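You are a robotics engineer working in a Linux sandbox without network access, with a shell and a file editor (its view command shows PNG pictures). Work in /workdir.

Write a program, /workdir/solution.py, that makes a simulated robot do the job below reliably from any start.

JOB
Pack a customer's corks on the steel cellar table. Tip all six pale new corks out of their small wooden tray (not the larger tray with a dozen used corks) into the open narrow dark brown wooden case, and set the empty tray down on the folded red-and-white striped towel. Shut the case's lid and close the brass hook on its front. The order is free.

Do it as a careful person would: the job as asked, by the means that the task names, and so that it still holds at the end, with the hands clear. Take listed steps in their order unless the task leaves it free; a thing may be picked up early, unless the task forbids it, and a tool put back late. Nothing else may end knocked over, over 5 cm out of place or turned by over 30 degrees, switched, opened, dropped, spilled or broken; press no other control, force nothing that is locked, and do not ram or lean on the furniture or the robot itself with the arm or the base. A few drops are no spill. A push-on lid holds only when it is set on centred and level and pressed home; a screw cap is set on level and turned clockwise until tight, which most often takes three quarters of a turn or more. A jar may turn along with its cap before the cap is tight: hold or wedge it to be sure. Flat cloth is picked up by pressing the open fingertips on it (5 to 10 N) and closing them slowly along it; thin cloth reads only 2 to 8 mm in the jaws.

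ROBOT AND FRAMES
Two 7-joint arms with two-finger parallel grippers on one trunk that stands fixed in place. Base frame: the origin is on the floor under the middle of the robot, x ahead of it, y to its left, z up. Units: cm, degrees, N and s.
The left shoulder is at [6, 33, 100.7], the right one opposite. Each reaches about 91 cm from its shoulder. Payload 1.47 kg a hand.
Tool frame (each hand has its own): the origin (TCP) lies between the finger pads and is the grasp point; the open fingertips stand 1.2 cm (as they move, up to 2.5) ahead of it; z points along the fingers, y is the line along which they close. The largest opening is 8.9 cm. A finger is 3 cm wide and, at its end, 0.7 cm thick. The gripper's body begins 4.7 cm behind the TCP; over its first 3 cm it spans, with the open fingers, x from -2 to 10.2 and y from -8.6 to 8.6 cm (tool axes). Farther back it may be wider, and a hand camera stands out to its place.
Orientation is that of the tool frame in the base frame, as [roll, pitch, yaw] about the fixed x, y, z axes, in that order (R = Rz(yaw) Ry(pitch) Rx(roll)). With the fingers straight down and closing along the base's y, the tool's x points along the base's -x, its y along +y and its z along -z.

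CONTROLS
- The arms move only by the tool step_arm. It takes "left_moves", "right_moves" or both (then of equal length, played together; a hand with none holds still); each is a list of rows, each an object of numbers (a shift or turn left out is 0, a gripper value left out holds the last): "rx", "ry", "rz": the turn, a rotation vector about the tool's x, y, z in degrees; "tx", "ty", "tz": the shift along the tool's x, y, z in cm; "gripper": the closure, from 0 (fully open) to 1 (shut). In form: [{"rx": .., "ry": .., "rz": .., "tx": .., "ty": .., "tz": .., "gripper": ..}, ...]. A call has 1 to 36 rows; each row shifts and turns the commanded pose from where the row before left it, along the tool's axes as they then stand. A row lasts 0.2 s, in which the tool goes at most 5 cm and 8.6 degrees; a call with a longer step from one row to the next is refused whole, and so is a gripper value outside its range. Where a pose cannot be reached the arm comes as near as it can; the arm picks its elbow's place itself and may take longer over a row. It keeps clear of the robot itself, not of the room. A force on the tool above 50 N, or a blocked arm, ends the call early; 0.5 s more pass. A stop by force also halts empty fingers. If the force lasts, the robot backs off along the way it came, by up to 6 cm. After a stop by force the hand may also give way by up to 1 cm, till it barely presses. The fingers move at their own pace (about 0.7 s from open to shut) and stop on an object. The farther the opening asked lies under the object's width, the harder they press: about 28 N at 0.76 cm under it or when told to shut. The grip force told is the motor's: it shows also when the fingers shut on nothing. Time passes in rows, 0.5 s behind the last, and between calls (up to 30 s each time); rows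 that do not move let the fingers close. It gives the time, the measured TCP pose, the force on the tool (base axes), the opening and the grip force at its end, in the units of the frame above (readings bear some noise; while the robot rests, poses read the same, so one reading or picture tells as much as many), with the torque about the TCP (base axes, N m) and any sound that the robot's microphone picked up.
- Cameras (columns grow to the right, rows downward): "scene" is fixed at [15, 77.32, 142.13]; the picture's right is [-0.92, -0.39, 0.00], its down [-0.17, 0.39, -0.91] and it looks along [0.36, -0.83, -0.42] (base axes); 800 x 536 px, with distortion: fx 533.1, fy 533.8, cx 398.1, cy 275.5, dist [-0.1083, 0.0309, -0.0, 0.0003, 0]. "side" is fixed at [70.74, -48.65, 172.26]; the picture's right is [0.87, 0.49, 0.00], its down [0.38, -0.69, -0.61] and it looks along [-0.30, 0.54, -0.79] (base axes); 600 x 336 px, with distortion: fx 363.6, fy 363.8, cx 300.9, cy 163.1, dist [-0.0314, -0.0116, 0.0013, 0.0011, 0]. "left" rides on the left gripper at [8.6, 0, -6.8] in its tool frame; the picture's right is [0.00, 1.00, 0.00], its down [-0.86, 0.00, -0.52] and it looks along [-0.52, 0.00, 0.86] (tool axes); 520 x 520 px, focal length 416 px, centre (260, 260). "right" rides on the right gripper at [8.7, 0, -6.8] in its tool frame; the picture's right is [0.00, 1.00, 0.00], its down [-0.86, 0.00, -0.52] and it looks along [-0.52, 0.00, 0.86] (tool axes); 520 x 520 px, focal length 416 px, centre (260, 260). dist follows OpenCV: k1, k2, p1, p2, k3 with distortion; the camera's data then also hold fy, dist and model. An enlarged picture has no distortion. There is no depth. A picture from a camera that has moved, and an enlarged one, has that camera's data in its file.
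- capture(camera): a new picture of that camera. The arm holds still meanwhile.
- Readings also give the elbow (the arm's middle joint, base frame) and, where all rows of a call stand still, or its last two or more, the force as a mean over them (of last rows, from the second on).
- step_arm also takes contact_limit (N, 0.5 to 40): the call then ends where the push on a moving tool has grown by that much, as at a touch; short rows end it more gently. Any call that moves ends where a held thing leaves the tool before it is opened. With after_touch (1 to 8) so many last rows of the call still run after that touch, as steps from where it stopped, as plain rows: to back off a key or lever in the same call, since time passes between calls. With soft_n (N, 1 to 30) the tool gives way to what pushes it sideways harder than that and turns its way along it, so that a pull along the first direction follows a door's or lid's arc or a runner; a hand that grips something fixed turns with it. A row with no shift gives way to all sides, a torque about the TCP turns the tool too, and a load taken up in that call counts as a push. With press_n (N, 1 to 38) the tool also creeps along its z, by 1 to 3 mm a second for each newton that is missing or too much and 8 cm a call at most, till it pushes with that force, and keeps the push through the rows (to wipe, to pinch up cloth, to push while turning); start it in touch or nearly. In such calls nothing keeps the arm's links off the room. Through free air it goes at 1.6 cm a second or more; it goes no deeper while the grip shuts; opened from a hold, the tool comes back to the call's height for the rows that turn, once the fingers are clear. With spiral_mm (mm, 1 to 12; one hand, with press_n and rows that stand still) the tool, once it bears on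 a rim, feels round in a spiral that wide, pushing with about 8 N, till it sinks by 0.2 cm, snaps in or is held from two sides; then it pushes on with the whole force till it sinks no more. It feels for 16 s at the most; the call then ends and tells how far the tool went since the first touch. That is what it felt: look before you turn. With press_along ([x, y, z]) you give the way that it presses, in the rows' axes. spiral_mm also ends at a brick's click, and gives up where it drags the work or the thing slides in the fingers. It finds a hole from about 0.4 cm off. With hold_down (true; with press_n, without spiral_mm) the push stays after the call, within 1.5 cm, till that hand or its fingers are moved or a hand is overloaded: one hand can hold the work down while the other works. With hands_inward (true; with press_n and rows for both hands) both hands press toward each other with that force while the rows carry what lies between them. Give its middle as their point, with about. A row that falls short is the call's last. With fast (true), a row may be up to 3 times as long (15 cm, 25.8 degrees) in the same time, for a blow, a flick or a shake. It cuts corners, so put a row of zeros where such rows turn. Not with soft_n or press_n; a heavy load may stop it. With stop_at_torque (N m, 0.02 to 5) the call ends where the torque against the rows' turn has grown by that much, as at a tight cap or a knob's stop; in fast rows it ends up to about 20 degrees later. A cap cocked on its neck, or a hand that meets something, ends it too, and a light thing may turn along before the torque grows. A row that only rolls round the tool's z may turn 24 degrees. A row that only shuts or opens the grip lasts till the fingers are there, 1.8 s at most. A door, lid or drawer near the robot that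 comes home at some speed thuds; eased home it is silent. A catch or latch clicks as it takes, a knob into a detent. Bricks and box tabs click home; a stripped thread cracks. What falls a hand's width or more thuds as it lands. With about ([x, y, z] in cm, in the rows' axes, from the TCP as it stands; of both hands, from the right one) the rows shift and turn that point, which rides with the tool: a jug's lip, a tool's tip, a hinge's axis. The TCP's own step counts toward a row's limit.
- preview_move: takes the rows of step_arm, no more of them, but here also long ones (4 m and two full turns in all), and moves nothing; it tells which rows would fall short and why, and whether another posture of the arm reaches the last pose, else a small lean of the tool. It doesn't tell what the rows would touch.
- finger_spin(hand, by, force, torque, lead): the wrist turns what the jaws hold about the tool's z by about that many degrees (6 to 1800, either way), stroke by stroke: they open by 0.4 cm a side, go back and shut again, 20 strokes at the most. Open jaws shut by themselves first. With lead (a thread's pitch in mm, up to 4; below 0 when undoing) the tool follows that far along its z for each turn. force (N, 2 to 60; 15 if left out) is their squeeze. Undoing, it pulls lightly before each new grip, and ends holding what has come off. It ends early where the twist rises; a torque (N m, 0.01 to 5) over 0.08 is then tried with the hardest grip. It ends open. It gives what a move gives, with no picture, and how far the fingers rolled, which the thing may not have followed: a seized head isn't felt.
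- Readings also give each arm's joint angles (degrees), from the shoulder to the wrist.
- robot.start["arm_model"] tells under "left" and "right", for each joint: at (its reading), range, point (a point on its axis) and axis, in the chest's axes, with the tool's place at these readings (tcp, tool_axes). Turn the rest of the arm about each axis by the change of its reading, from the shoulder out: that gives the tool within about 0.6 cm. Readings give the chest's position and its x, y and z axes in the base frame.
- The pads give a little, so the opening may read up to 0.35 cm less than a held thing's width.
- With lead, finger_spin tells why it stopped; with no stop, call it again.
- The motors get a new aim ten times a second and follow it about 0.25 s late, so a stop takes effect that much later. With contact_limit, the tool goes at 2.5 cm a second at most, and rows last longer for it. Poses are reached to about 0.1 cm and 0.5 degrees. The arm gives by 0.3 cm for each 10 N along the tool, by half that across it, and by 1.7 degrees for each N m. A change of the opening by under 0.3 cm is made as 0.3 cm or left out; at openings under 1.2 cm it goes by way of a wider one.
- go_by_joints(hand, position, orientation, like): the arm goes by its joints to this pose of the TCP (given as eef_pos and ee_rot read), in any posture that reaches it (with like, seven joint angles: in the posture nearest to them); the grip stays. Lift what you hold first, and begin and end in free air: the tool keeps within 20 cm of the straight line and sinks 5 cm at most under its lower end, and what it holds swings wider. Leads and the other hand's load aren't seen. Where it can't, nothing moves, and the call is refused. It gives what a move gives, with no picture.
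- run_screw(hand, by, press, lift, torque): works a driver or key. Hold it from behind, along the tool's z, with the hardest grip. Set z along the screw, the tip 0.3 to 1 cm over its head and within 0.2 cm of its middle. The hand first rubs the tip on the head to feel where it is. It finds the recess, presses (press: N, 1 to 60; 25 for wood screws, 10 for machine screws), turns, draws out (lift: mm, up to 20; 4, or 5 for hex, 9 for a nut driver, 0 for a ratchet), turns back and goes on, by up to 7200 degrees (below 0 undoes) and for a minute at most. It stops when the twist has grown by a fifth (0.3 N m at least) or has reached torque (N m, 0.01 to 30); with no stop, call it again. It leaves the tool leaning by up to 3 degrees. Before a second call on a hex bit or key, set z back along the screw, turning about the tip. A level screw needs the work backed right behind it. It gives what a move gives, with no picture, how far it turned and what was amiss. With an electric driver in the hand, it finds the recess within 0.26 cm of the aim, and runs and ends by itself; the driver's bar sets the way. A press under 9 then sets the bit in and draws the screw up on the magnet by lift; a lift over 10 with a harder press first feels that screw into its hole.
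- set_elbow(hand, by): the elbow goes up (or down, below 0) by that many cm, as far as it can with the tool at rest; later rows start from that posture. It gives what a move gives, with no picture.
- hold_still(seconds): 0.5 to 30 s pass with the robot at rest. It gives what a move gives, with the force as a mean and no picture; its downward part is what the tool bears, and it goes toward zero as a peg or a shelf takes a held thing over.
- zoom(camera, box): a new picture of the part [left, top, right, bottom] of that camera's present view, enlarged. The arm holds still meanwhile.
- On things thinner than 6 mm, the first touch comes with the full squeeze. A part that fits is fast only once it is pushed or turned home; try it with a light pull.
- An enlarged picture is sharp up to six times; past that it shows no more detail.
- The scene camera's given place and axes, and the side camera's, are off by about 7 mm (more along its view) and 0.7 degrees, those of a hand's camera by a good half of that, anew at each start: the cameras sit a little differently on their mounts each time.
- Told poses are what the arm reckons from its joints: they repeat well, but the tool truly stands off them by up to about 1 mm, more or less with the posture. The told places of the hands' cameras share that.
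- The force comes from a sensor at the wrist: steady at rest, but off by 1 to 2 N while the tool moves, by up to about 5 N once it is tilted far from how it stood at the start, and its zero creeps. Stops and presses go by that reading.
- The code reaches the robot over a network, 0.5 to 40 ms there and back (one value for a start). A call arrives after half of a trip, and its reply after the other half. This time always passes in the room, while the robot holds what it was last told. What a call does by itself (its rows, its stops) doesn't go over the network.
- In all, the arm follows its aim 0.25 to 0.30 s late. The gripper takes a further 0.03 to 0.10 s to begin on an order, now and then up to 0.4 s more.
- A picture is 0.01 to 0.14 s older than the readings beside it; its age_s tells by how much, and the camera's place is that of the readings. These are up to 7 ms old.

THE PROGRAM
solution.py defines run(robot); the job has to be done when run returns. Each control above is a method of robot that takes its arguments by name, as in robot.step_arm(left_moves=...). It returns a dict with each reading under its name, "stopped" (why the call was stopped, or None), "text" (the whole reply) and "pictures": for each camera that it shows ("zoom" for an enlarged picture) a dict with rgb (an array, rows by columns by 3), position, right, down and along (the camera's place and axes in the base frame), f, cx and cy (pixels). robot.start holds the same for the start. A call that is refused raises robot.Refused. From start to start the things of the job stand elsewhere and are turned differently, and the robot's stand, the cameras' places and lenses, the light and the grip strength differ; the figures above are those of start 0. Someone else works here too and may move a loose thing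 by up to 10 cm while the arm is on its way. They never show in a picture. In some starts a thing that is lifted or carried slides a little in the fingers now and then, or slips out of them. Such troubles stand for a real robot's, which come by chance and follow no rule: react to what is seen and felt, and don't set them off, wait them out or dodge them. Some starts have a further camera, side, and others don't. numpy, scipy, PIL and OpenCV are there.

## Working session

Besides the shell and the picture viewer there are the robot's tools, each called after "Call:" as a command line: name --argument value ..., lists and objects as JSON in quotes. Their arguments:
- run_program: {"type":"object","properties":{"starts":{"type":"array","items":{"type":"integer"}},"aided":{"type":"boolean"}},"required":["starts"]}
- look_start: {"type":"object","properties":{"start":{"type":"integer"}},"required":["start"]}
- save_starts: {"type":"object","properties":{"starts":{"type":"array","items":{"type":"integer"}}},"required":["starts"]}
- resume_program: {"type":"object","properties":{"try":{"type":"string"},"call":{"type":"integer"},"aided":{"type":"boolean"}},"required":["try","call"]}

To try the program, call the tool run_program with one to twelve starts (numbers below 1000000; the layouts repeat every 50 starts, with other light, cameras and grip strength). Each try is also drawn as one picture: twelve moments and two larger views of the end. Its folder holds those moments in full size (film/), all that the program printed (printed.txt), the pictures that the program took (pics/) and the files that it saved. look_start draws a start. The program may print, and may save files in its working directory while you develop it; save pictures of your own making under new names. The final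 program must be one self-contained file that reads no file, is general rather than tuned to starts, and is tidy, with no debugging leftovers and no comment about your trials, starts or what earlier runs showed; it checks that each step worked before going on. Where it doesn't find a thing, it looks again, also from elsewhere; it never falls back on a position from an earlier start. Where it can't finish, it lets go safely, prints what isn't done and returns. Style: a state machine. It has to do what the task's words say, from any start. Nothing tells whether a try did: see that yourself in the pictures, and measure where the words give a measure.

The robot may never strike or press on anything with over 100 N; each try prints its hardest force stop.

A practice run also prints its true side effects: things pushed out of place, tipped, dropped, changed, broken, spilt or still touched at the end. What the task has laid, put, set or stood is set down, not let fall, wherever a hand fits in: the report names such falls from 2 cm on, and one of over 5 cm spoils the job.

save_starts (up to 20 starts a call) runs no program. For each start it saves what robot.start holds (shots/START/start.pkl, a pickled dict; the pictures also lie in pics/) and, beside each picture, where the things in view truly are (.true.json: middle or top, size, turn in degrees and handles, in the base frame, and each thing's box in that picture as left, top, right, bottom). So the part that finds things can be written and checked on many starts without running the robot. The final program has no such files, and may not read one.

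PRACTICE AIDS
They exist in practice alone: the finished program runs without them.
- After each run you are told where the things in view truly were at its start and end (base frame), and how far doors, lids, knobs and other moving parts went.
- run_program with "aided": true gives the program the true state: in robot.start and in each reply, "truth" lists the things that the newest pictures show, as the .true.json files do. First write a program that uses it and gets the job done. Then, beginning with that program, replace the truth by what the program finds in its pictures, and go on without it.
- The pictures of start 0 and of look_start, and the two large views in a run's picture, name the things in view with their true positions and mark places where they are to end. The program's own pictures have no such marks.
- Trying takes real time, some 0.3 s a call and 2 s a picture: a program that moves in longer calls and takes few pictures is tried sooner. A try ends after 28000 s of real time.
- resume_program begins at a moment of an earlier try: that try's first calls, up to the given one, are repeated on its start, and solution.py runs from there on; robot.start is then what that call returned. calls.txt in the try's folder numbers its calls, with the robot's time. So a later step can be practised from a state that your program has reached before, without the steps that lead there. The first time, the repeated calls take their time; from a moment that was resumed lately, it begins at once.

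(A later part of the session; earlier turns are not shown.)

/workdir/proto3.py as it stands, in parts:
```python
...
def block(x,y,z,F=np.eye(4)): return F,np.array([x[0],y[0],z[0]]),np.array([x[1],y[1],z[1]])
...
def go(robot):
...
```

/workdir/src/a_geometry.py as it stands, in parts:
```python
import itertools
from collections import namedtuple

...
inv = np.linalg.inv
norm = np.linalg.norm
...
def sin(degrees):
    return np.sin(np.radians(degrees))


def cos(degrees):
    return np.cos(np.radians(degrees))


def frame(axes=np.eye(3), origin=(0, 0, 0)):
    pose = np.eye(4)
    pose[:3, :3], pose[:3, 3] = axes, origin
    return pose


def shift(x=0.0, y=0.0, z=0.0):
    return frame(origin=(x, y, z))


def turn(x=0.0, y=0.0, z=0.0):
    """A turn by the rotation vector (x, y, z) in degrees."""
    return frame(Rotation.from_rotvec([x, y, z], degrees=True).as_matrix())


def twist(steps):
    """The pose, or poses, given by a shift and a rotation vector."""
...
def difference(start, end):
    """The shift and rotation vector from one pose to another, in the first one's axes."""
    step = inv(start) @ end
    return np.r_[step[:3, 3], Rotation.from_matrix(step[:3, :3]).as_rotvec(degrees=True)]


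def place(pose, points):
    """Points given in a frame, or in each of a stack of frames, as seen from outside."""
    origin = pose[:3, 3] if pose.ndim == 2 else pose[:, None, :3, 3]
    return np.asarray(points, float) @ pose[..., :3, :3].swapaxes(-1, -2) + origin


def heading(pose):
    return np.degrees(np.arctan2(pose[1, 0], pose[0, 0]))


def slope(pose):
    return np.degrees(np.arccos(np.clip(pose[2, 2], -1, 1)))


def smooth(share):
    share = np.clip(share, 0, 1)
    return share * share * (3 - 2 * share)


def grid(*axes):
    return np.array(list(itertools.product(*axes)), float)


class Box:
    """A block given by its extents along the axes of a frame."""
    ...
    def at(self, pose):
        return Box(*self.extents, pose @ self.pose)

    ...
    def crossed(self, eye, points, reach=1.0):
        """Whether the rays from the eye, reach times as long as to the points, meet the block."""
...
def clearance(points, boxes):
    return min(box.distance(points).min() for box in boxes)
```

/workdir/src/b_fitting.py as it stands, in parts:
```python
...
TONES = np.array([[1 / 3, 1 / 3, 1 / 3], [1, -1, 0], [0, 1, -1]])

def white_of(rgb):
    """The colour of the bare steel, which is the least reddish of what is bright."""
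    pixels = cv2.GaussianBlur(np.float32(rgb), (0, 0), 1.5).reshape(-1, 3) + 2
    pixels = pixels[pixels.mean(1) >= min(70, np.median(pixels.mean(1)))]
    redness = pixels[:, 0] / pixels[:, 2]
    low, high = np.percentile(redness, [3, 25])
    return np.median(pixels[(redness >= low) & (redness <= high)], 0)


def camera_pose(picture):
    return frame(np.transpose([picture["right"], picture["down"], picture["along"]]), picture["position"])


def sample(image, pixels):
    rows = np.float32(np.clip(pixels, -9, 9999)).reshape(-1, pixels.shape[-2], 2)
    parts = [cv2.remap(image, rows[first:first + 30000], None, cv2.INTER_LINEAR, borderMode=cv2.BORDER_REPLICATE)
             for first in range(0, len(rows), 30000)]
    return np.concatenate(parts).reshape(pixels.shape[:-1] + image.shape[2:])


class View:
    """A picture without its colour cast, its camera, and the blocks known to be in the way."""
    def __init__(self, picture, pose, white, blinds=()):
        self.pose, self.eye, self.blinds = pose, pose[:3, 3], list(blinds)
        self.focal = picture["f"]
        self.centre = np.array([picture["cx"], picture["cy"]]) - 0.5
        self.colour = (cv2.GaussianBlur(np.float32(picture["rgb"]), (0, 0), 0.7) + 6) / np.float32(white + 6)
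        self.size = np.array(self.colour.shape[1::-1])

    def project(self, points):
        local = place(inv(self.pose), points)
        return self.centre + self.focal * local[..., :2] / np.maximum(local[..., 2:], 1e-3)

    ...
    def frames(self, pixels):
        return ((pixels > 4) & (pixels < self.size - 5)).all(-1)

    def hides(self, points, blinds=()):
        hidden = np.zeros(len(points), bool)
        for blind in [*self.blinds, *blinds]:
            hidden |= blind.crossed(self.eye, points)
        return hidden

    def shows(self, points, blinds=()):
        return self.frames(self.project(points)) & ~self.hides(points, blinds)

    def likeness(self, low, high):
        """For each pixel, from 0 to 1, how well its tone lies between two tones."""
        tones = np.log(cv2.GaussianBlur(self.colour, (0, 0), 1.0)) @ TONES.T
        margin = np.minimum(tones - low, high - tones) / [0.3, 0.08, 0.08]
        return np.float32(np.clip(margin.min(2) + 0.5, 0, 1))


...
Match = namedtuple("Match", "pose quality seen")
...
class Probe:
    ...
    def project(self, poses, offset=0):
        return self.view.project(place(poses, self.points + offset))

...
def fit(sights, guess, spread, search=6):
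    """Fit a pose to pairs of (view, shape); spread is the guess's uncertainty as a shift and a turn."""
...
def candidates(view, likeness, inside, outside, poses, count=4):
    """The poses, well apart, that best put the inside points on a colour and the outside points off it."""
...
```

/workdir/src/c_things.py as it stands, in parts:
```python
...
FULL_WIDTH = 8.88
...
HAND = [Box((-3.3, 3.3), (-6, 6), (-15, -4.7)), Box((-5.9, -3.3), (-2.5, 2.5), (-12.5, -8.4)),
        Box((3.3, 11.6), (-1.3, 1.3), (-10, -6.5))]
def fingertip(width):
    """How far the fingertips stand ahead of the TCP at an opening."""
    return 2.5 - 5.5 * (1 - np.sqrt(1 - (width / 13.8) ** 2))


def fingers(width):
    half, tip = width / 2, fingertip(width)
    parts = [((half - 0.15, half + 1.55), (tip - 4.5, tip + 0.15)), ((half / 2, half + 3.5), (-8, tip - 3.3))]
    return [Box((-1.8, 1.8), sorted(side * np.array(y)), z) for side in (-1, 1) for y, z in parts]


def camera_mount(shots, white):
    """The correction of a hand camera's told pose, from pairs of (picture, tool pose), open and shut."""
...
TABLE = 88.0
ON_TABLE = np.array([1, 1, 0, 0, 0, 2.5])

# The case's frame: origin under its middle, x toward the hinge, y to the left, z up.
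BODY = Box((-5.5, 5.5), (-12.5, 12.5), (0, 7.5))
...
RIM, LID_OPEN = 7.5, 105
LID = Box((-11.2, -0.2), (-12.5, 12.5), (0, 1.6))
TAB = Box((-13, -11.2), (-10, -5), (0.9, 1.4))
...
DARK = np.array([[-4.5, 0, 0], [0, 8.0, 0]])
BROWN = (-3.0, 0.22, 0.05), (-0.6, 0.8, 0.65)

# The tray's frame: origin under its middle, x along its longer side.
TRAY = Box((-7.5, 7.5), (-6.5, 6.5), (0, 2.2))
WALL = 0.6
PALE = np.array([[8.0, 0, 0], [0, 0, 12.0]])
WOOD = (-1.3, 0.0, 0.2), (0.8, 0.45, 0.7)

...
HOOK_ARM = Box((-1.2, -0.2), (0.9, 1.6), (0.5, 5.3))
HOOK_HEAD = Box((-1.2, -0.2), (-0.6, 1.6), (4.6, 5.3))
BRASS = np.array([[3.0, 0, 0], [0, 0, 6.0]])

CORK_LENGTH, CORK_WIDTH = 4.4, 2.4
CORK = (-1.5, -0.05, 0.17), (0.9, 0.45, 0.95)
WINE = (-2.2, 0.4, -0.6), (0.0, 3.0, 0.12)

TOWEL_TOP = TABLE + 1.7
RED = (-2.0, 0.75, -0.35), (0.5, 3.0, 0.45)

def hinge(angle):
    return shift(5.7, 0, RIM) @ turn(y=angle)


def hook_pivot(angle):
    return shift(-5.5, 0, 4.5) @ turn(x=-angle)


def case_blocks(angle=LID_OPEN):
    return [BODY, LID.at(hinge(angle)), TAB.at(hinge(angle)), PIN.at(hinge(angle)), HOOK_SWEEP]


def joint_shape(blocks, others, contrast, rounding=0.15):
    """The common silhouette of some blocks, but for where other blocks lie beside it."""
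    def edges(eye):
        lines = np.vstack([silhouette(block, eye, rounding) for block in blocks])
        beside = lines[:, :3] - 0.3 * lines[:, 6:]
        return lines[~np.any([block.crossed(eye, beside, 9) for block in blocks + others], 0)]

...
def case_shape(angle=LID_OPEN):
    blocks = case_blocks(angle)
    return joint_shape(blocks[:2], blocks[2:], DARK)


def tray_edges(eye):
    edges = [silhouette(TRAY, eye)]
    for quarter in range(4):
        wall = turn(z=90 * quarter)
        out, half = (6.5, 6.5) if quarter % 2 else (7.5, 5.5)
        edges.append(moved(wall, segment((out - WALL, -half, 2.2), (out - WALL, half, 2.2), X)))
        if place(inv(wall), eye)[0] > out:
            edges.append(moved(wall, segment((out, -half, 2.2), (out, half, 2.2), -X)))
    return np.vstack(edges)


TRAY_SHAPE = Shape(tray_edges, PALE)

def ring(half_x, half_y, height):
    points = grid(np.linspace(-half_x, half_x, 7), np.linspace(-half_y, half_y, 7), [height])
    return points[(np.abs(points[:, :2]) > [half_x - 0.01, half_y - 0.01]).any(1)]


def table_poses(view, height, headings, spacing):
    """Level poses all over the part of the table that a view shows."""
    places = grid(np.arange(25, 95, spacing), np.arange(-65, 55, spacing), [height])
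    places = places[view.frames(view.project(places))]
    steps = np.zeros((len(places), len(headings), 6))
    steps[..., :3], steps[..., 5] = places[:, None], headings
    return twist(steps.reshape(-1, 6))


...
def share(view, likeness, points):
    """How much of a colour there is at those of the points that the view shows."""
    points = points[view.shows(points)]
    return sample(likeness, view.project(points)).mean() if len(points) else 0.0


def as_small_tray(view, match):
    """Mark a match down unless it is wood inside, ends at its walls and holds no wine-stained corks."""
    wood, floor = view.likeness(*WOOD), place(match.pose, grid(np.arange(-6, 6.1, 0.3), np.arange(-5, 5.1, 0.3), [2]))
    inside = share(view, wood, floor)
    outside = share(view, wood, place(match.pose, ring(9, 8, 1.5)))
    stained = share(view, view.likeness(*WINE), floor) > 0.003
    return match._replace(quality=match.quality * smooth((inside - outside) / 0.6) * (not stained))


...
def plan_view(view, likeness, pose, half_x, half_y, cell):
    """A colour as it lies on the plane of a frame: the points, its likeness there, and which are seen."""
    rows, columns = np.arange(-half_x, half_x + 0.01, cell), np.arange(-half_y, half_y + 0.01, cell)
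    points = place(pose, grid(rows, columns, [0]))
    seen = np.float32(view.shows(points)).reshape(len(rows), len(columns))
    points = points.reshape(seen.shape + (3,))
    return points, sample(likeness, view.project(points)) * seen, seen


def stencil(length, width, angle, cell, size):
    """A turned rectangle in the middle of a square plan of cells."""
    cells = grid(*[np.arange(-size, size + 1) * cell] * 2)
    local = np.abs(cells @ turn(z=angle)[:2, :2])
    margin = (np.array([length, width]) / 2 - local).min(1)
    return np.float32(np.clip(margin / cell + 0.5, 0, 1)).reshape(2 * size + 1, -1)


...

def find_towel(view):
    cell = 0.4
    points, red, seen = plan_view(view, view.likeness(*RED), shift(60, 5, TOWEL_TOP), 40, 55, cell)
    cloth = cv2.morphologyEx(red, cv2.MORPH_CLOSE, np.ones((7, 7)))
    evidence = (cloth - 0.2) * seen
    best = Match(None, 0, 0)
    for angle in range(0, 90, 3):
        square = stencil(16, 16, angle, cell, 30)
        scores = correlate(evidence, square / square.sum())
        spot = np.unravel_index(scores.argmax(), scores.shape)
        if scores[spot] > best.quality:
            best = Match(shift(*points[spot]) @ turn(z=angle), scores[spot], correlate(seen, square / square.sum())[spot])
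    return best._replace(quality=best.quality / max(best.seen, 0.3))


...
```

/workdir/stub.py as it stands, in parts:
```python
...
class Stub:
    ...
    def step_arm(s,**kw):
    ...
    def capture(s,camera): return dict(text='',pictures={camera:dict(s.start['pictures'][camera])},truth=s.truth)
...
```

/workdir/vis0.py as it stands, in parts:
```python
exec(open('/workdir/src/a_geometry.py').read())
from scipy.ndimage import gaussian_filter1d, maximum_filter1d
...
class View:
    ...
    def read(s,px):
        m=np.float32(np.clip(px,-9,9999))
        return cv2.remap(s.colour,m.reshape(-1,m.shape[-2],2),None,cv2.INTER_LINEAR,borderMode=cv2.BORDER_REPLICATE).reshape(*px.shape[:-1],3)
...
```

```bash
cd /workdir && python3 - <<'E'
s=open('src/b_fitting.py').read()
s=s.replace('''        self.size = np.array(self.colour.shape[1::-1])
''','''        self.tones = np.log(light(cv2.GaussianBlur(np.float32(picture["rgb"]), (0, 0), 1.2)) / light(white)) @ TONES.T
        self.size = np.array(self.colour.shape[1::-1])
''')
s=s.replace('''    def likeness(self, low, high):
        """For each pixel, from 0 to 1, how well its tone lies between two tones."""
        tones = np.log(cv2.GaussianBlur(self.colour, (0, 0), 1.0)) @ TONES.T
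        margin = np.minimum(tones - low, high - tones) / [0.3, 0.08, 0.08]
        return np.float32(np.clip(margin.min(2) + 0.5, 0, 1))
''','''    def likeness(self, *bands):
        """For each pixel, from 0 to 1, how well its tone lies in one of the bands (lowest tone, highest tone)."""
        margins = [(np.minimum(self.tones - low, high - self.tones) / [0.3, 0.08, 0.08]).min(2) for low, high in bands]
        return np.float32(np.clip(np.max(margins, 0) + 0.5, 0, 1))
''')
s=s.replace('''def white_of(''','''def light(rgb):
    """Pixel values with the camera's flattening of bright colours undone."""
    return (rgb + 6) / (1 - 0.7 * (rgb / 255) ** 2)


def white_of(''')
open('src/b_fitting.py','w').write(s)
s=open('src/c_things.py').read()
s=s[:s.index('def ring(')]
s=s.replace('''BROWN = (-3.0, 0.22, 0.05), (-0.6, 0.8, 0.65)''','''BROWN = (-3.5, 0.2, 0.0), (-0.7, 0.8, 0.6)''')
s=s.replace('''x along its longer side.
TRAY = Box((-7.5, 7.5), (-6.5, 6.5), (0, 2.2))''','''y along its longer side.
TRAY = Box((-6.5, 6.5), (-7.5, 7.5), (0, 2.2))''')
s=s.replace('WOOD = (-1.3, 0.0, 0.2), (0.8, 0.45, 0.7)','WOOD = (-1.25, 0.05, 0.22), (1.8, 0.75, 0.85)')
s=s.replace('CORK = (-1.5, -0.05, 0.17), (0.9, 0.45, 0.95)','SHADED_CORK = (-2.6, 0.2, 0.5), (-0.8, 0.9, 1.3)')
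s=s.replace('WINE = (-2.2, 0.4, -0.6), (0.0, 3.0, 0.12)','WINE = (-2.6, 0.4, -0.7), (0.0, 3.0, 0.08)')
s=s.replace('RED = (-2.0, 0.75, -0.35), (0.5, 3.0, 0.45)','RED = (-2.4, 0.8, -0.4), (1.0, 3.0, 0.45)')
s=s.replace("(6.5, 6.5) if quarter % 2 else (7.5, 5.5)","(7.5, 5.5) if quarter % 2 else (6.5, 6.5)")
s=s.replace('''ON_TABLE = np.array([1, 1, 0, 0, 0, 2.5])
''','''ON_TABLE = np.array([1, 1, 0, 0, 0, 2.5])
OFF_LEVEL = np.array([0, 0, 1, 4, 4, 0])
''')
open('src/c_things.py','w').write(s)
E
cat > src/d_finding.py <<'E'


# ---------------------------------------------------------------- finding the things

NOTHING = Match(None, 0, 0)


def best_of(matches):
    return max([NOTHING, *matches], key=lambda match: (match.quality - 0.35) * min(match.seen, 0.8))


def sure(match):
    return match.quality > 0.42 and match.seen > 0.15


def ring(half_x, half_y, height):
    points = grid(np.linspace(-half_x, half_x, 7), np.linspace(-half_y, half_y, 7), [height])
    return points[(np.abs(points[:, :2]) > [half_x - 0.01, half_y - 0.01]).any(1)]


def share(view, likeness, points):
    """How much of a colour there is at those of the points that the view shows."""
    points = points[view.shows(points)]
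    return sample(likeness, view.project(points)).mean() if len(points) else 0.0


def level_poses(view, height, headings, spacing):
    """Level poses all over the part of the table that a view shows."""
    places = grid(np.arange(25, 95, spacing), np.arange(-65, 55, spacing), [height])
    places = places[view.frames(view.project(places))]
    steps = np.zeros((len(places), len(headings), 6))
    steps[..., :3], steps[..., 5] = places[:, None], headings
    return twist(steps.reshape(-1, 6))


def fit_case(view, guess, angle, spread=0.5):
    return fit([(view, case_shape(angle))], guess, spread * ON_TABLE)


def find_case(view, angle):
    poses = level_poses(view, TABLE, np.arange(-40, 41, 10), 1.3)
    if not len(poses):
        return NOTHING
    lid = place(hinge(angle), grid((-10, -6, -2), (-11, -4, 4, 11), [0.8]))
    inside = np.vstack([grid((-4.5, 0, 4.5), (-11.3, -6, 6, 11.3), (1, 6.5)), lid])
    around = case_shape(angle).edges(view.eye - poses[:, :3, 3].mean(0))[::6]
    guesses = candidates(view, view.likeness(BROWN), inside, around[:, :3] - 1.5 * around[:, 6:], poses)
    return best_of(fit_case(view, guess, angle, 1.5) for guess in guesses)


def lid_angle(view, case):
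    """The lid's angle and the match of the case that together fit the picture best."""
    angles = (0, 5, 10, 17, 25, 40, 60, 80, 95, LID_OPEN)
    matches = [fit([(view, case_shape(angle))], case, 0.5 * ON_TABLE, search=3) for angle in angles]
    return max(zip(angles, matches), key=lambda pair: pair[1].quality)


def hook_closed(view, case):
    shape = joint_shape([HOOK_ARM, HOOK_HEAD], [], BRASS, 0.05)
    match = fit([(view, shape)], case @ hook_pivot(0), (0.08, 0.08, 0.05, 6, 0, 0))
    return match.quality > 0.55 and abs(difference(case, match.pose)[3]) < 6


def fit_tray(view, guess, spread=0.6):
    """Fit a tray that stands on something; it is taken as level where it nearly is."""
    match = fit([(view, TRAY_SHAPE)], guess, spread * (ON_TABLE + OFF_LEVEL), search=8)
    x, y, z = match.pose[:3, 3]
    support = min((TABLE, TOWEL_TOP, TABLE + RIM), key=lambda height: abs(height - z))
    if abs(z - support) < 0.85 and slope(match.pose) < 3.5:
        level = shift(x, y, support) @ turn(z=heading(match.pose))
        return fit([(view, TRAY_SHAPE)], level, 0.3 * ON_TABLE, search=3)
    return match


def as_small_tray(view, match):
    """Mark a match down unless it is wood inside, ends at its walls and holds no wine-stained corks."""
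    wood = view.likeness(WOOD)
    floor = place(match.pose, grid(np.arange(-5, 5.1, 0.3), np.arange(-6, 6.1, 0.3), [2]))
    contrast = share(view, wood, floor) - share(view, wood, place(match.pose, ring(8, 9, 1.5)))
    stained = share(view, view.likeness(WINE), floor) > 0.003
    return match._replace(quality=0 if stained else match.quality * smooth(contrast / 0.5))


def find_tray(view, height):
    poses = level_poses(view, height, np.arange(0, 180, 10), 1.0)
    guesses = candidates(view, view.likeness(WOOD), ring(5.6, 6.6, 2), ring(8, 9, 1.5), poses)
    rough = best_of(as_small_tray(view, fit([(view, TRAY_SHAPE)], guess, 1.2 * ON_TABLE)) for guess in guesses)
    return rough if rough is NOTHING else as_small_tray(view, fit_tray(view, rough.pose, 0.4))


def plan_view(view, likeness, plane, half_x, half_y, cell, blinds=()):
    """A colour as it lies on the plane of a frame: the points, its likeness there, and which are seen."""
    rows, columns = np.arange(-half_x, half_x + 0.01, cell), np.arange(-half_y, half_y + 0.01, cell)
    points = place(plane, grid(rows, columns, [0]))
    seen = np.float32(view.shows(points, blinds)).reshape(len(rows), len(columns))
    points = points.reshape(seen.shape + (3,))
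    return points, sample(likeness, view.project(points)) * seen, seen


def stencil(length, width, angle, cell, size):
    """A turned rectangle in the middle of a square plan of cells."""
    cells = grid(*[np.arange(-size, size + 1) * cell] * 2)
    margin = (np.array([length, width]) / 2 - np.abs(cells @ turn(z=angle)[:2, :2])).min(1)
    return np.float32(np.clip(margin / cell + 0.5, 0, 1)).reshape(2 * size + 1, -1)


def correlate(plan, kernel):
    return cv2.filter2D(plan, -1, kernel, borderType=cv2.BORDER_CONSTANT)


def find_towel(view, blinds=()):
    cell, best, best_score = 0.4, NOTHING, 0
    points, red, seen = plan_view(view, view.likeness(RED), shift(60, 5, TOWEL_TOP), 40, 55, cell, blinds)
    evidence = (cv2.morphologyEx(red, cv2.MORPH_CLOSE, np.ones((7, 7))) - 0.2) * seen
    for angle in range(0, 90, 3):
        square = stencil(16, 16, angle, cell, 30) * (cell / 16) ** 2
        scores = correlate(evidence, square)
        spot = np.unravel_index(scores.argmax(), scores.shape)
        if scores[spot] > best_score:
            best_score, shown = scores[spot], correlate(seen, square)[spot]
            best = Match(shift(*points[spot]) @ turn(z=angle), best_score / max(shown, 0.25), shown)
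    return best


def count_corks(view, case):
    """How many corks can be told apart inside the case; some may lie under others."""
    cell, size = 0.2, 20
    walls = [Box((-5.5, -4.8), (-12.5, 12.5), (0, RIM)), Box((-5.5, 5.5), (11.8, 12.5), (0, RIM)),
             Box((-5.5, 5.5), (-12.5, -11.8), (0, RIM))]
    _, cork, seen = plan_view(view, view.likeness(WOOD, SHADED_CORK), case @ shift(z=2.2), 5.2, 12.2, cell,
                              [wall.at(case) for wall in walls])
    stencils = [stencil(CORK_LENGTH, CORK_WIDTH, angle, cell, size) for angle in range(0, 180, 15)]
    stencils.append(stencil(CORK_WIDTH, CORK_WIDTH, 0, cell, size))

    def best_spot(others):
        taken = np.zeros(np.add(cork.shape, 2 * size), np.float32)
        for kind, row, column in others:
            taken[row:row + 2 * size + 1, column:column + 2 * size + 1] += cv2.dilate(stencils[kind], np.ones((3, 3)))
        evidence = cork * (taken[size:-size, size:-size] < 0.5) - (seen - cork) - 0.02
        gains = np.array([correlate(evidence, kernel) for kernel in stencils]) * cell ** 2
        return np.unravel_index(gains.argmax(), gains.shape), gains.max()

    spots = []
    while len(spots) < CORKS:
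        spot, gain = best_spot(spots)
        if gain < 2:
            break
        spots.append(spot)
        for index in range(len(spots)):
            spots[index] = best_spot(spots[:index] + spots[index + 1:])[0]
    return len(spots)
E
sed -i 's/^CORK_LENGTH, CORK_WIDTH = 4.4, 2.4/CORKS, CORK_LENGTH, CORK_WIDTH = 6, 4.4, 2.4/' src/c_things.py
cat > src/e_poses.py <<'E'


# ---------------------------------------------------------------- tool poses and paths

DOWN = turn(x=180)                      # fingers down, camera on the far side
INWARD = turn(z=180) @ DOWN             # fingers down, camera on the robot's side
SLANTED = turn(y=-45) @ DOWN            # fingers down and ahead, camera above them
PINCH_WIDTH = 1.6
FRONT_LIMIT = 4.8                       # how near to the open lid the tray may come, along the case's x
PERCH_Y = -6.5                          # where the case's front and end walls bear the tray
HAND_POINTS = np.vstack([block.points() for block in HAND + [Box((-1.6, 1.6), (-2.2, 2.2), (-4.7, 2.4))]])
TRAY_POINTS = TRAY.points()


def eased(path, count):
    return [path(share) for share in smooth(np.arange(1, count + 1) / count)]


def half_extents(tray):
    return np.abs(tray[:2, :2]) @ TRAY.extents[:2, 1]


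def pinch(quarter, along, lean, side):
    """The tool in the tray's frame, astride a wall; side +1 or -1 says which way along it the camera stands."""
    wall = turn(z=90 * quarter) @ shift(x=WALL / 2 - TRAY.extents[quarter % 2, 1])
    tips = shift(0, along, WALL + 0.08 + 1.6 * sin(lean))
    return wall @ tips @ turn(x=side * lean) @ turn(z=90 * side) @ DOWN @ shift(z=-fingertip(PINCH_WIDTH))


def walls_facing(tray, inward):
    """The tray's walls, first the one from which the way into the tray is nearest to a direction."""
    return sorted(range(4), key=lambda quarter: -(tray @ turn(z=90 * quarter))[:3, 0] @ inward)


def gaps_in_wall(quarter):
    """Places along a wall, first those between the standing corks."""
    return (0, -1.8, 1.8, -3.8) if quarter % 2 else (-2.25, 2.25, -4.6, 0)


def room(tray, grip):
    """How far a held tray, given in the case's frame, and the hand are from the case."""
    return clearance(np.vstack([place(tray, TRAY_POINTS), place(tray @ grip, HAND_POINTS)]), case_blocks())


def low_path(tray, grip, front=FRONT_LIMIT):
    """Tray poses just above the table, round the lid to beside the case, in the case's frame."""
    pose = shift(*tray[:3, 3]) @ shift(z=1.8) @ turn(z=heading(tray))
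    half = half_extents(pose)
    goal = np.array([min(pose[0, 3], front - half[0]), max(pose[1, 3], -14.3 - half[1])])
    path = [pose]
    while norm(goal - pose[:2, 3]) > 0.3:
        x, y = np.clip(goal - pose[:2, 3], -0.5, 0.5)
        steps = [step @ pose for step in (shift(y=y), shift(x=x)) if norm(step[:3, 3]) > 0.01]
        needed = min(1.5, room(pose, grip)) - 1e-6
        steps = [step for step in steps if room(step, grip) >= needed]
        if not steps:
            break
        pose = steps[0]
        path.append(pose)
    return path[::4] + [pose]


def path_over_case(start, spin):
    """Tray poses up from beside the case and over its end, turning by spin degrees, in the case's frame."""
    x, y, z = start[:3, 3]
    height = RIM + 3

    def over(share):
        turned = turn(z=heading(start) + spin * np.clip((share - 0.25) / 0.75, 0, 1))
        front = FRONT_LIMIT - half_extents(turned)[0]
        return shift(np.interp(share, (0, 0.25), (x, front)), np.interp(share, (0, 0.55), (y, PERCH_Y)), height) @ turned

    return eased(lambda share: shift(z=(height - z) * share) @ start, 5), eased(over, 14 + int(abs(spin) / 7))


def pouring(tilt):
    """The tray in the case's frame, tipped over a long wall that stays just above the opening."""
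    late = smooth((tilt - 65) / 35)
    turned = turn(z=8 + 22 * late) @ turn(x=4 * late) @ turn(y=tilt)
    lowest = place(turned, grid([0], (-7.5, 7.5), (-2.2, 0)))[:, 2].min()
    return shift(-1.5 + 0.2 * late, 1 + 3 * late, RIM + 0.8 - lowest) @ turned @ shift(-6.5, 0, -2.2)


LID_SECTION = np.vstack([Box(block.extents[0], (-7.5, -7.5), block.extents[2]).points(0.1) for block in (LID, TAB)])


def fork(angle, extra=0.0):
    """The tool in the case's frame, and its opening, with the lid's tab loosely between the fingers."""
    pitch = np.interp(angle, (0, 60, LID_OPEN), (50, 53, 55))
    depth = np.interp(angle, (0, 15, 50, 78, LID_OPEN), (1.3, 1.4, 2.6, 2.9, 3.6))
    tab = shift(*place(hinge(angle), (-13, -7.5, 1.1))) @ turn(y=pitch - 90) @ turn(z=90) @ DOWN
    section = place(inv(tab) @ hinge(angle), LID_SECTION)
    between = section[section[:, 2] < depth + 0.2, 1]
    opening = min(8.8, np.ptp(between) + 0.6 + extra)
    return tab @ shift(0, between.max() + 0.3 + (extra - opening) / 2, depth - fingertip(opening)), opening


def pushing_hook(angle):
    """The shut fingers in the case's frame, with a tip's edge against the hook's arm."""
    touch = place(hook_pivot(angle), (-0.35, 1.6, 4.3)) + (0, 0.62, -0.85)
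    return shift(*touch) @ SLANTED @ shift(-1.6, 0, -2.5)
E
cat > src/f_arm.py <<'E'


# ---------------------------------------------------------------- the arms

SAFE_HEIGHT = TABLE + 26


class Setback(Exception):
    """A step did not work out; the job goes on from a fresh look."""


def raised(pose):
    return shift(z=max(0, SAFE_HEIGHT - pose[2, 3])) @ pose


class Arm:
    def __init__(self, robot, readings, side):
        self.robot, self.readings, self.side = robot, readings, side
        self.midway = turn(z=90 if side == "right" else -90) @ DOWN
        self.mount, self.white = np.eye(4), None
        self.grip = None                # the tool's pose in the frame of the tray, while it holds it

    @property
    def pose(self):
        axes = Rotation.from_euler("xyz", self.readings[self.side + "_ee_rot"], degrees=True).as_matrix()
        return frame(axes, self.readings[self.side + "_eef_pos"])

    @property
    def width(self):
        return self.readings[self.side + "_width"]

    @property
    def load(self):
        return self.pose @ inv(self.grip)

    def blocks(self):
        return [block.at(self.pose) for block in HAND + fingers(self.width)]

    def on_wall(self):
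        return 0.3 < self.width < 1.1

    def play(self, rows, **limits):
        """Run rows; tells whether a touch ended them."""
        for first in range(0, len(rows), 36):
            reply = self.robot.step_arm(**{self.side + "_moves": rows[first:first + 36]}, **limits)
            self.readings.update(reply)
            if self.grip is not None and not self.on_wall():
                self.grip = None
                raise Setback(f"the tray slipped out of the {self.side} hand")
            if reply["stopped"] and not limits:
                raise Setback(f"the {self.side} arm was stopped: {reply['stopped']}")
            if reply["stopped"]:
                return True
        return False

    def rows(self, poses, step, swing):
        rows, pose = [], self.pose
        for target in poses:
            whole = difference(pose, target)
            count = int(np.ceil(max(norm(whole[:3]) / step, norm(whole[3:]) / swing, 1)))
            for index in range(count):
                part = np.r_[whole[:3] @ turn(*whole[3:] * index / count)[:3, :3], whole[3:]] / count
                rows.append(dict(zip(("tx", "ty", "tz", "rx", "ry", "rz"), part.tolist())))
            pose = target
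        return rows

    def move(self, *poses, step=4.5, swing=8, opening=None):
        rows = self.rows(poses, step, swing)
        if opening is not None:
            rows[0]["gripper"] = closure(opening)
        self.play(rows)

    def reach(self, *poses, **options):
        self.move(*poses, **options)
        miss = difference(self.pose, poses[-1])
        if norm(miss[:3]) > 0.8 or norm(miss[3:]) > 4:
            raise Setback(f"the {self.side} arm fell short of its aim")

    def feel(self, pose, force, step=1.0):
        """Go gently toward a pose; tells whether something was touched."""
        return self.play(self.rows([pose], step, 8), contact_limit=force)

    def travel(self, *poses, opening=None):
        """Go to the poses over the top of everything, turning the wrist the way that it can go."""
        start, end = raised(self.pose), raised(poses[0])
        way = [start, end]
        if norm(difference(start, end)[3:]) > 125:
            way.insert(1, shift(*(start + end)[:3, 3] / 2) @ self.midway)
        self.move(*way, *poses, opening=opening)

    def set_opening(self, opening):
        self.grip = None
        self.play([{"gripper": closure(opening)}])

    def picture(self):
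        return self.robot.capture(camera=self.side)["pictures"][self.side]


def closure(opening):
    return float(np.clip(1 - opening / FULL_WIDTH, 0, 1))
E
cat > src/g_job.py <<'E'


# ---------------------------------------------------------------- the job

PATIENCE = 7                            # visits to one state before the job is given up
POURED, PLACED = "tip the corks into the case", "set the tray down on the towel"
SHUT, HOOKED = "shut the lid", "close the hook"
LOOKOUTS = {"right": [(42, -20, 120), (54, -16, 124), (32, -24, 124), (44, -4, 128)],
            "left": [(42, 16, 120), (54, 22, 124), (32, 20, 124), (44, 6, 128)]}


def apart(one, other):
    return norm(one[:2, 3] - other[:2, 3])


class Job:
    """A state machine: each state is a method that does one step, checks it and names the next state."""

    def __init__(self, robot):
        readings = dict(robot.start)
        self.left, self.right = Arm(robot, readings, "left"), Arm(robot, readings, "right")
        self.case = self.tray = self.towel = None
        self.lid = LID_OPEN
        self.misses = 0                 # grasps in a row that did not get the tray's wall
        self.to_do = {POURED, PLACED, SHUT, HOOKED}
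        self.troubles = (Setback, robot.Refused)

    def work(self):
        state, visits = self.calibrate, Counter()
        while state and visits[state] < PATIENCE:
            visits[state] += 1
            try:
                state = state()
            except self.troubles as trouble:
                print(f"{state.__name__}: {trouble}")
                state = self.recover
        try:
            self.clear_hands()
        except self.troubles as trouble:
            print(f"The hands could not be cleared: {trouble}")
        for goal in (POURED, PLACED, SHUT, HOOKED):
            print(("Not done: " if goal in self.to_do else "Done: ") + goal)

    # ------------------------------------------------------------ looking

    def look(self, arm):
        picture = arm.picture()
        other = self.left if arm is self.right else self.right
        blinds = [block.at(arm.pose) for block in fingers(arm.width)] + other.blocks()
        return View(picture, camera_pose(picture) @ arm.mount, arm.white, blinds)

    def past_tray(self, view):
        """The same view for things that the tray may hide."""
        held = [arm.load for arm in (self.left, self.right) if arm.grip is not None]
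        return view.behind([LOADED_TRAY.at(pose) for pose in held or [self.tray] if pose is not None])

    def see_case(self, view):
        view = self.past_tray(view)
        known = [] if self.case is None else [fit_case(view, self.case, self.lid)]
        match = best_of([*known, find_case(view, self.lid)])
        if sure(match):
            self.case = match.pose
        return sure(match)

    def see_tray(self, view, heights):
        known = [] if self.tray is None else [as_small_tray(view, fit_tray(view, self.tray))]
        match = best_of([*known, *(find_tray(view, height) for height in heights)])
        if sure(match):
            self.tray = match.pose
        return sure(match)

    def see_towel(self, view):
        match = find_towel(self.past_tray(view))
        if sure(match) and (self.towel is None or match.seen > 0.8 or apart(match.pose, self.towel) > 2.5):
            self.towel = shift(*match.pose[:3, 3])
        return sure(match)

    def still_there(self, view, name, shape):
        """Refine the pose of the case or tray from close by; tells whether it is where it was."""
        pose = getattr(self, name)
        match = fit([(view, shape)], pose, 0.25 * ON_TABLE)
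        if not sure(match) or apart(match.pose, pose) > 0.9:
            return False
        setattr(self, name, match.pose)
        return True

    def watch_case(self, arm):
        if not self.see_case(self.look(arm)):
            raise Setback("the case is not in sight")

    # ------------------------------------------------------------ states

    def calibrate(self):
        """Find how each hand camera sits on its mount, from the fingers in its picture."""
        for arm in (self.left, self.right):
            for lookout in LOOKOUTS[arm.side]:
                arm.travel(shift(*lookout) @ INWARD, opening=0)
                shut = arm.picture(), arm.pose
                arm.set_opening(FULL_WIDTH)
                wide = arm.picture(), arm.pose
                arm.white = white_of(wide[0]["rgb"])
                match = camera_mount([wide, shut], arm.white)
                if match.quality > 0.6:
                    arm.mount = match.pose
                    break
        return self.survey

    def survey(self):
        """Look over the table, from further places if need be, and choose the next step."""
        self.tray, missing = None, {"case", "tray"} | ({"towel"} if self.towel is None else set())
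        for lookouts in zip(LOOKOUTS["right"], LOOKOUTS["left"]):
            for arm, lookout in zip((self.right, self.left), lookouts):
                arm.travel(shift(*lookout) @ INWARD, opening=FULL_WIDTH)
                view = self.look(arm)
                if "tray" in missing and self.see_tray(view, (TABLE, TOWEL_TOP + 0.5, TABLE + RIM)):
                    missing.remove("tray")
                if "case" in missing and self.see_case(view):
                    missing.remove("case")
                if arm is self.left and self.see_towel(view):
                    missing.discard("towel")
            if not missing:
                return self.next_step()
        print("Not found:", ", ".join(sorted(missing)))
        return None

    def next_step(self):
        if POURED in self.to_do or PLACED in self.to_do:
            tray = inv(self.case) @ self.tray
            if tray[2, 3] > RIM - 1:
                return self.steady
            return self.take if tray[1, 3] > 18 and abs(tray[0, 0]) > cos(35) else self.pick
        return self.shut if SHUT in self.to_do else self.hook

    def recover(self):
        self.clear_hands()
        return self.survey if self.right.white is not None else self.calibrate

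    def clear_hands(self):
        for arm in (self.left, self.right):
            if arm.grip is not None:
                self.let_go(arm)
        for arm in (self.left, self.right):
            if arm.pose[2, 3] < SAFE_HEIGHT - 1:
                if arm.width < PINCH_WIDTH - 0.3:
                    arm.set_opening(PINCH_WIDTH)
                back = arm.pose @ shift(z=-5)
                arm.move(back, raised(back), step=2.5)

    def let_go(self, arm):
        """Lower the tray till it stands on something, then open the fingers."""
        arm.feel(shift(z=TABLE - 1 - arm.load[2, 3]) @ arm.pose, force=3, step=0.4)
        self.tray = arm.load
        arm.set_opening(PINCH_WIDTH)

    def close_on_wall(self, arm, grip):
        """Slide the fingers over the tray's wall and shut them; back out if they do not get it."""
        target = self.tray @ grip
        arm.feel(target, force=4)
        if difference(arm.pose, target)[2] < 0.5:
            arm.set_opening(0)
            if arm.on_wall():
                arm.grip, self.misses = grip @ shift(z=difference(target, arm.pose)[2]), 0
                return True
            arm.set_opening(PINCH_WIDTH)
        arm.move(target @ shift(z=-5), step=2)
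        self.misses += 1
        return False

    def pinch_from_above(self, choose):
        """Take the tray with the right hand, by the grip that choose gives for where the tray is by then."""
        arm, high = self.right, True
        for _ in range(8):
            grip, planned = choose(), self.tray
            above = shift(z=13) @ planned @ grip @ shift(y=3)
            (arm.travel if high else arm.move)(above, opening=PINCH_WIDTH)
            high = False
            if not self.see_tray(self.look(arm), [planned[2, 3]]):
                raise Setback("the tray is no longer where it was")
            if apart(self.tray, planned) > 2 or abs(self.tray[:3, 0] @ planned[:3, 0]) < cos(10):
                continue
            grip = choose()
            arm.reach(self.tray @ grip @ shift(z=-5), step=3)
            if self.still_there(self.look(arm), "tray", TRAY_SHAPE):
                arm.move(self.tray @ grip @ shift(z=-3.5))
                if self.close_on_wall(arm, grip):
                    return
        raise Setback("the tray's wall could not be gripped")

    def grip_on_table(self):
        tray = inv(self.case) @ self.tray
        wall = walls_facing(tray, X)[0]
        gaps = np.roll(gaps_in_wall(wall), -self.misses)
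        for lean, along in itertools.product((0, 15, 30), gaps):
            grip = pinch(wall, along, lean, 1)
            if min(clearance(place(tray @ grip @ shift(z=-back), HAND_POINTS), case_blocks()) for back in (0, 4, 8)) > 1:
                return grip
        raise Setback("there is no room for the hand at the tray")

    def grip_on_case(self):
        wall = walls_facing(self.tray, self.case[:3, 1])[0]
        return pinch(wall, np.roll(gaps_in_wall(wall), -self.misses)[0], 0, 1)

    def pick(self):
        """Pinch the tray's near wall with the right hand while the left one looks at the case."""
        self.left.travel(self.case @ shift(-14, 13, 32) @ INWARD, opening=FULL_WIDTH)
        self.pinch_from_above(self.grip_on_table)
        self.watch_case(self.left)
        return self.carry

    def carry(self):
        """Bring the tray low to the case, then up, and rest it on the rim, where the left hand can get at it."""
        arm, grip = self.right, self.right.grip
        tray = inv(self.case) @ arm.load
        leaning = grip[2, 2] > -cos(5)
        low = [shift(z=0.7) @ tray, *low_path(tray, grip, FRONT_LIMIT + 3 * leaning)]
        if leaning:
            arm.move(*(self.case @ pose @ grip for pose in low))
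            self.let_go(arm)
            arm.move(arm.pose @ shift(z=-5), step=2)
            return self.pick
        on_short_wall = abs(grip[1, 1]) > 0.7
        spin = 90 * on_short_wall - heading(low[-1] @ grip @ turn(z=90))
        rise, over = path_over_case(low[-1], spin)
        arm.move(*(self.case @ pose @ grip for pose in low + rise))
        arm.reach(*(self.case @ pose @ grip for pose in over))
        planned = self.case
        self.watch_case(self.left)
        if apart(self.case, planned) > 0.6:
            arm.reach(self.case @ over[-1] @ grip, step=2)
        arm.feel(shift(z=-3.6) @ arm.pose, force=4, step=0.5)
        self.tray = arm.load
        if on_short_wall and self.tray[2, 3] < TABLE + RIM + 0.3:
            return self.take
        self.tray = shift(z=TABLE + RIM - self.tray[2, 3]) @ self.tray
        arm.set_opening(PINCH_WIDTH)
        arm.move(shift(z=6) @ arm.pose, step=2)
        return self.steady

    def steady(self):
        """Hold the tray on the rim by its right wall."""
        self.pinch_from_above(self.grip_on_case)
        return self.take

    def take(self):
        """Pinch the tray's near long wall with the left hand, slanting in from the left."""
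        arm = self.left
        for attempt in range(4):
            self.tray = self.tray @ turn(z=180 * (self.tray[:3, 0] @ self.case[:3, 0] < 0))
            grip = pinch(0, (2.05, 3.2, 0.9)[self.misses % 3], 62, -1)
            far = shift(z=6) @ self.tray @ grip @ shift(0, -2.5, -9)
            (arm.move if attempt else arm.travel)(far, opening=PINCH_WIDTH)
            match = fit_tray(self.look(arm), self.tray)
            if not sure(match):
                break
            self.tray = match.pose
            arm.reach(self.tray @ grip @ shift(z=-4), step=2)
            if not self.still_there(self.look(arm), "tray", TRAY_SHAPE):
                continue
            arm.move(self.tray @ grip @ shift(z=-3.5))
            if self.close_on_wall(arm, grip):
                if self.right.grip is not None:
                    self.right.set_opening(PINCH_WIDTH)
                    self.right.move(shift(z=6) @ self.right.pose, step=2)
                return self.pour if POURED in self.to_do else self.set_down
        raise Setback("the left hand could not take the tray")

    def pour(self):
        """Tip the tray over the case; the right camera first sees how it lies in the fingers."""
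        arm = self.left

        def tip(*tilts):
            arm.move(*(self.case @ pouring(tilt) @ arm.grip for tilt in tilts))

        self.right.travel(self.case @ shift(-8, -14, 28) @ turn(z=35) @ SLANTED, opening=FULL_WIDTH)
        self.watch_case(self.right)
        lift = TABLE + RIM + 2.5 - arm.load[2, 3]
        arm.reach(shift(z=1) @ arm.pose, shift(z=lift) @ arm.pose, self.case @ pouring(15) @ arm.grip, step=1.8, swing=4)
        view = self.look(self.right)
        self.see_case(view)
        match = fit([(view, TRAY_SHAPE)], arm.load, 0.5 * ON_TABLE + 0.8 * OFF_LEVEL, search=9)
        if sure(match):
            arm.grip = inv(match.pose) @ arm.pose
        tip(*np.arange(15, 61, 2.5))
        tip(*np.arange(62.5, 116, 2.5))
        self.to_do.remove(POURED)
        tip(*range(110, 59, -5))
        arm.move(self.case @ shift(-3, 6, RIM + 3.5) @ arm.grip)
        return self.set_down

    def set_down(self):
        """Look at the towel from beside the held tray, lower the tray onto it and see that it stands there."""
        arm = self.left

        def over_towel(x, y, z):
            spot = inv(self.case) @ self.towel
            return self.case @ shift(spot[0, 3] + x, max(spot[1, 3] + y, 21.5), z) @ arm.grip

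        load = inv(self.case) @ arm.load
        height = max(load[2, 3], 6)
        aside = self.case @ shift(load[0, 3], max(load[1, 3], 22), height) @ arm.grip
        arm.move(shift(z=height - load[2, 3]) @ arm.pose, aside, step=3.5)
        for x, y in ((7, 0), (16, 3), (7, 10)):
            arm.move(over_towel(x, y, 7), step=3.5)
            if self.see_towel(self.look(arm)):
                break
        arm.reach(over_towel(0, 0, 5.5), over_towel(0, 0, 4.2), step=2.5)
        self.let_go(arm)
        arm.move(arm.pose @ shift(z=-5), step=1.5)
        arm.move(shift(z=14) @ arm.pose, opening=FULL_WIDTH)
        if not self.tray_on_towel():
            raise Setback("the tray does not stand on the towel")
        self.to_do.remove(PLACED)
        return self.count

    def tray_on_towel(self):
        view = self.look(self.left)
        return self.see_tray(view, [TOWEL_TOP]) and abs(self.tray[2, 3] - TOWEL_TOP) < 0.1

    def count(self):
        """See that the corks are in the case."""
        self.right.travel(self.case @ shift(-5, -3, 26) @ turn(z=15) @ SLANTED, opening=FULL_WIDTH)
        view = self.look(self.right)
        if not self.see_case(view):
            raise Setback("the case is not in sight")
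        print("corks", count_corks(view, self.case))
        return self.shut

    def shut(self):
        """Lead the lid down by its tab, which lies loosely between the fingers."""
        arm = self.right
        pose, opening = fork(self.lid, extra=1.5)
        arm.travel(self.case @ pose @ shift(z=-12), opening=opening)
        if not self.still_there(self.past_tray(self.look(arm)), "case", case_shape(self.lid)):
            raise Setback("the case is no longer where it was")
        arm.reach(self.case @ pose, step=1.5)
        for angles in (np.arange(self.lid, 12, -3), np.arange(min(self.lid, 12), -1.1, -0.75)):
            forks = [fork(max(angle, 0)) for angle in angles]
            poses = [self.case @ shift(z=0.2 * min(angle, 0)) @ pose for angle, (pose, _) in zip(angles, forks)]
            rows = arm.rows(poses, 5, 8.5)
            arm.play([dict(row, gripper=closure(opening)) for row, (_, opening) in zip(rows, forks)])
        arm.move(shift(-1.5, 0, 0.5) @ arm.pose, shift(-3, 0, 8) @ arm.pose, step=1.5)
        self.lid = 0
        self.to_do.discard(SHUT)
        return self.hook

    def inspect_front(self):
        """Look at the case's front; tells whether the lid is down and the hook closed."""
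        self.right.move(self.case @ shift(-6, -1, 12) @ pushing_hook(8), opening=FULL_WIDTH)
        view = self.past_tray(self.look(self.right))
        angle, match = lid_angle(view, self.case)
        if not sure(match) or apart(match.pose, self.case) > 1.5:
            raise Setback("the case is no longer where it was")
        self.case, self.lid = match.pose, angle if angle > 5 else 0
        return self.lid == 0, hook_closed(view, self.case)

    def hook(self):
        """Push the hook over its pin with the shut fingers."""
        arm = self.right
        shut, hooked = self.inspect_front()
        if not shut:
            self.to_do.add(SHUT)
            raise Setback("the lid is not down")
        if hooked:
            self.to_do.discard(HOOKED)
            return None
        arm.move(self.case @ shift(-3, -1, 5) @ pushing_hook(82), step=3, opening=0)
        if not self.still_there(self.past_tray(self.look(arm)), "case", case_shape(0)):
            raise Setback("the case is no longer where it was")
        arm.reach(self.case @ shift(x=-2.5) @ pushing_hook(82), self.case @ pushing_hook(82), step=1.2)
        arm.move(*(self.case @ pushing_hook(angle) for angle in np.linspace(80, -3, 22)))
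        arm.move(self.case @ pushing_hook(8), self.case @ shift(-5, -1, 5) @ pushing_hook(8), step=1.5)
        return self.hook


def run(robot):
    Job(robot).work()
E
python3 - <<'E'
s=open('/workdir/src/b_fitting.py').read()
s=s.replace('''    def hides(self, points, blinds=()):
        hidden = np.zeros(len(points), bool)
        for blind in [*self.blinds, *blinds]:
            hidden |= blind.crossed(self.eye, points)
        return hidden

    def shows(self, points, blinds=()):
        return self.frames(self.project(points)) & ~self.hides(points, blinds)
''','''    def behind(self, blinds):
        """The same view with more blocks in the way."""
        view = copy.copy(self)
        view.blinds = self.blinds + blinds
        return view

    def hides(self, points):
        hidden = np.zeros(len(points), bool)
        for blind in self.blinds:
            hidden |= blind.crossed(self.eye, points)
        return hidden

    def shows(self, points):
        return self.frames(self.project(points)) & ~self.hides(points)
''')
open('/workdir/src/b_fitting.py','w').write(s)
s=open('/workdir/src/d_finding.py').read()
s=s.replace("cell, blinds=()):","cell):").replace("view.shows(points, blinds)","view.shows(points)").replace("def find_towel(view, blinds=()):","def find_towel(view):").replace("55, cell, blinds)","55, cell)")
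s=s.replace('''    _, cork, seen = plan_view(view, view.likeness(WOOD, SHADED_CORK), case @ shift(z=2.2), 5.2, 12.2, cell,
                              [wall.at(case) for wall in walls])''','''    view = view.behind([wall.at(case) for wall in walls])
    _, cork, seen = plan_view(view, view.likeness(WOOD, SHADED_CORK), case @ shift(z=2.2), 5.2, 12.2, cell)''')
open('/workdir/src/d_finding.py','w').write(s)
s=open('/workdir/src/a_geometry.py').read()
s=s.replace("import itertools\nfrom collections import namedtuple","import copy\nimport itertools\nfrom collections import Counter, namedtuple")
open('/workdir/src/a_geometry.py','w').write(s)
s=open('/workdir/src/c_things.py').read()
s=s.replace("WALL = 0.6\n","LOADED_TRAY = Box((-6.8, 6.8), (-7.8, 7.8), (0, 2.8))\nWALL = 0.6\n")
open('/workdir/src/c_things.py','w').write(s)
E
sed -i 's/\[a-c\]_/[a-e]_/; s/turn(z=t\[.yaw.\]);o\[.tilt.\]/turn(z=t["yaw"]+90);o["tilt"]/' dev.py
cat > t13.py <<'E'
from dev import *
import importlib
ns={};exec(open('base2.py').read()+open('common.py').read()+open('lidfn.py').read()+open('proto3.py').read(),ns)
print(max(np.abs(pouring(a)-ns['pour'](a)).max() for a in range(0,116,5)))
print(np.abs(pushing_hook(30)-ns['hookpose'](30)).max())
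be=lambda a:np.interp(a,[0,60,105],[50,53,55]);dp=lambda a:np.interp(a,[0,15,50,78,105],[1.3,1.4,2.6,2.9,3.6])
print([(a,round(float(np.abs(fork(a)[0]-ns['fork'](a,be(a),dp(a))[0]).max()),2),round(float(fork(a)[1]-ns['fork'](a,be(a),dp(a))[1]),2)) for a in (0,5,12,30,50,70,90,105)])
print(np.abs(pinch(0,2.05,62,-1)-shift(-6.2)@ns['pinch'](2.05,62,-1)).max(),np.abs(pinch(0,2.05,20,1)-shift(-6.2)@ns['pinch'](2.05,20,1)).max())
E
python3 t13.py
```

```text
0.0
0.0
[(0, 0.0, -0.01), (5, 0.0, -0.01), (12, 0.0, -0.0), (30, 0.0, -0.0), (50, 0.0, -0.0), (70, 0.04, 0.09), (90, 0.03, 0.12), (105, 0.05, 0.03)]
0.006261951408051303 0.00666439274250985
```

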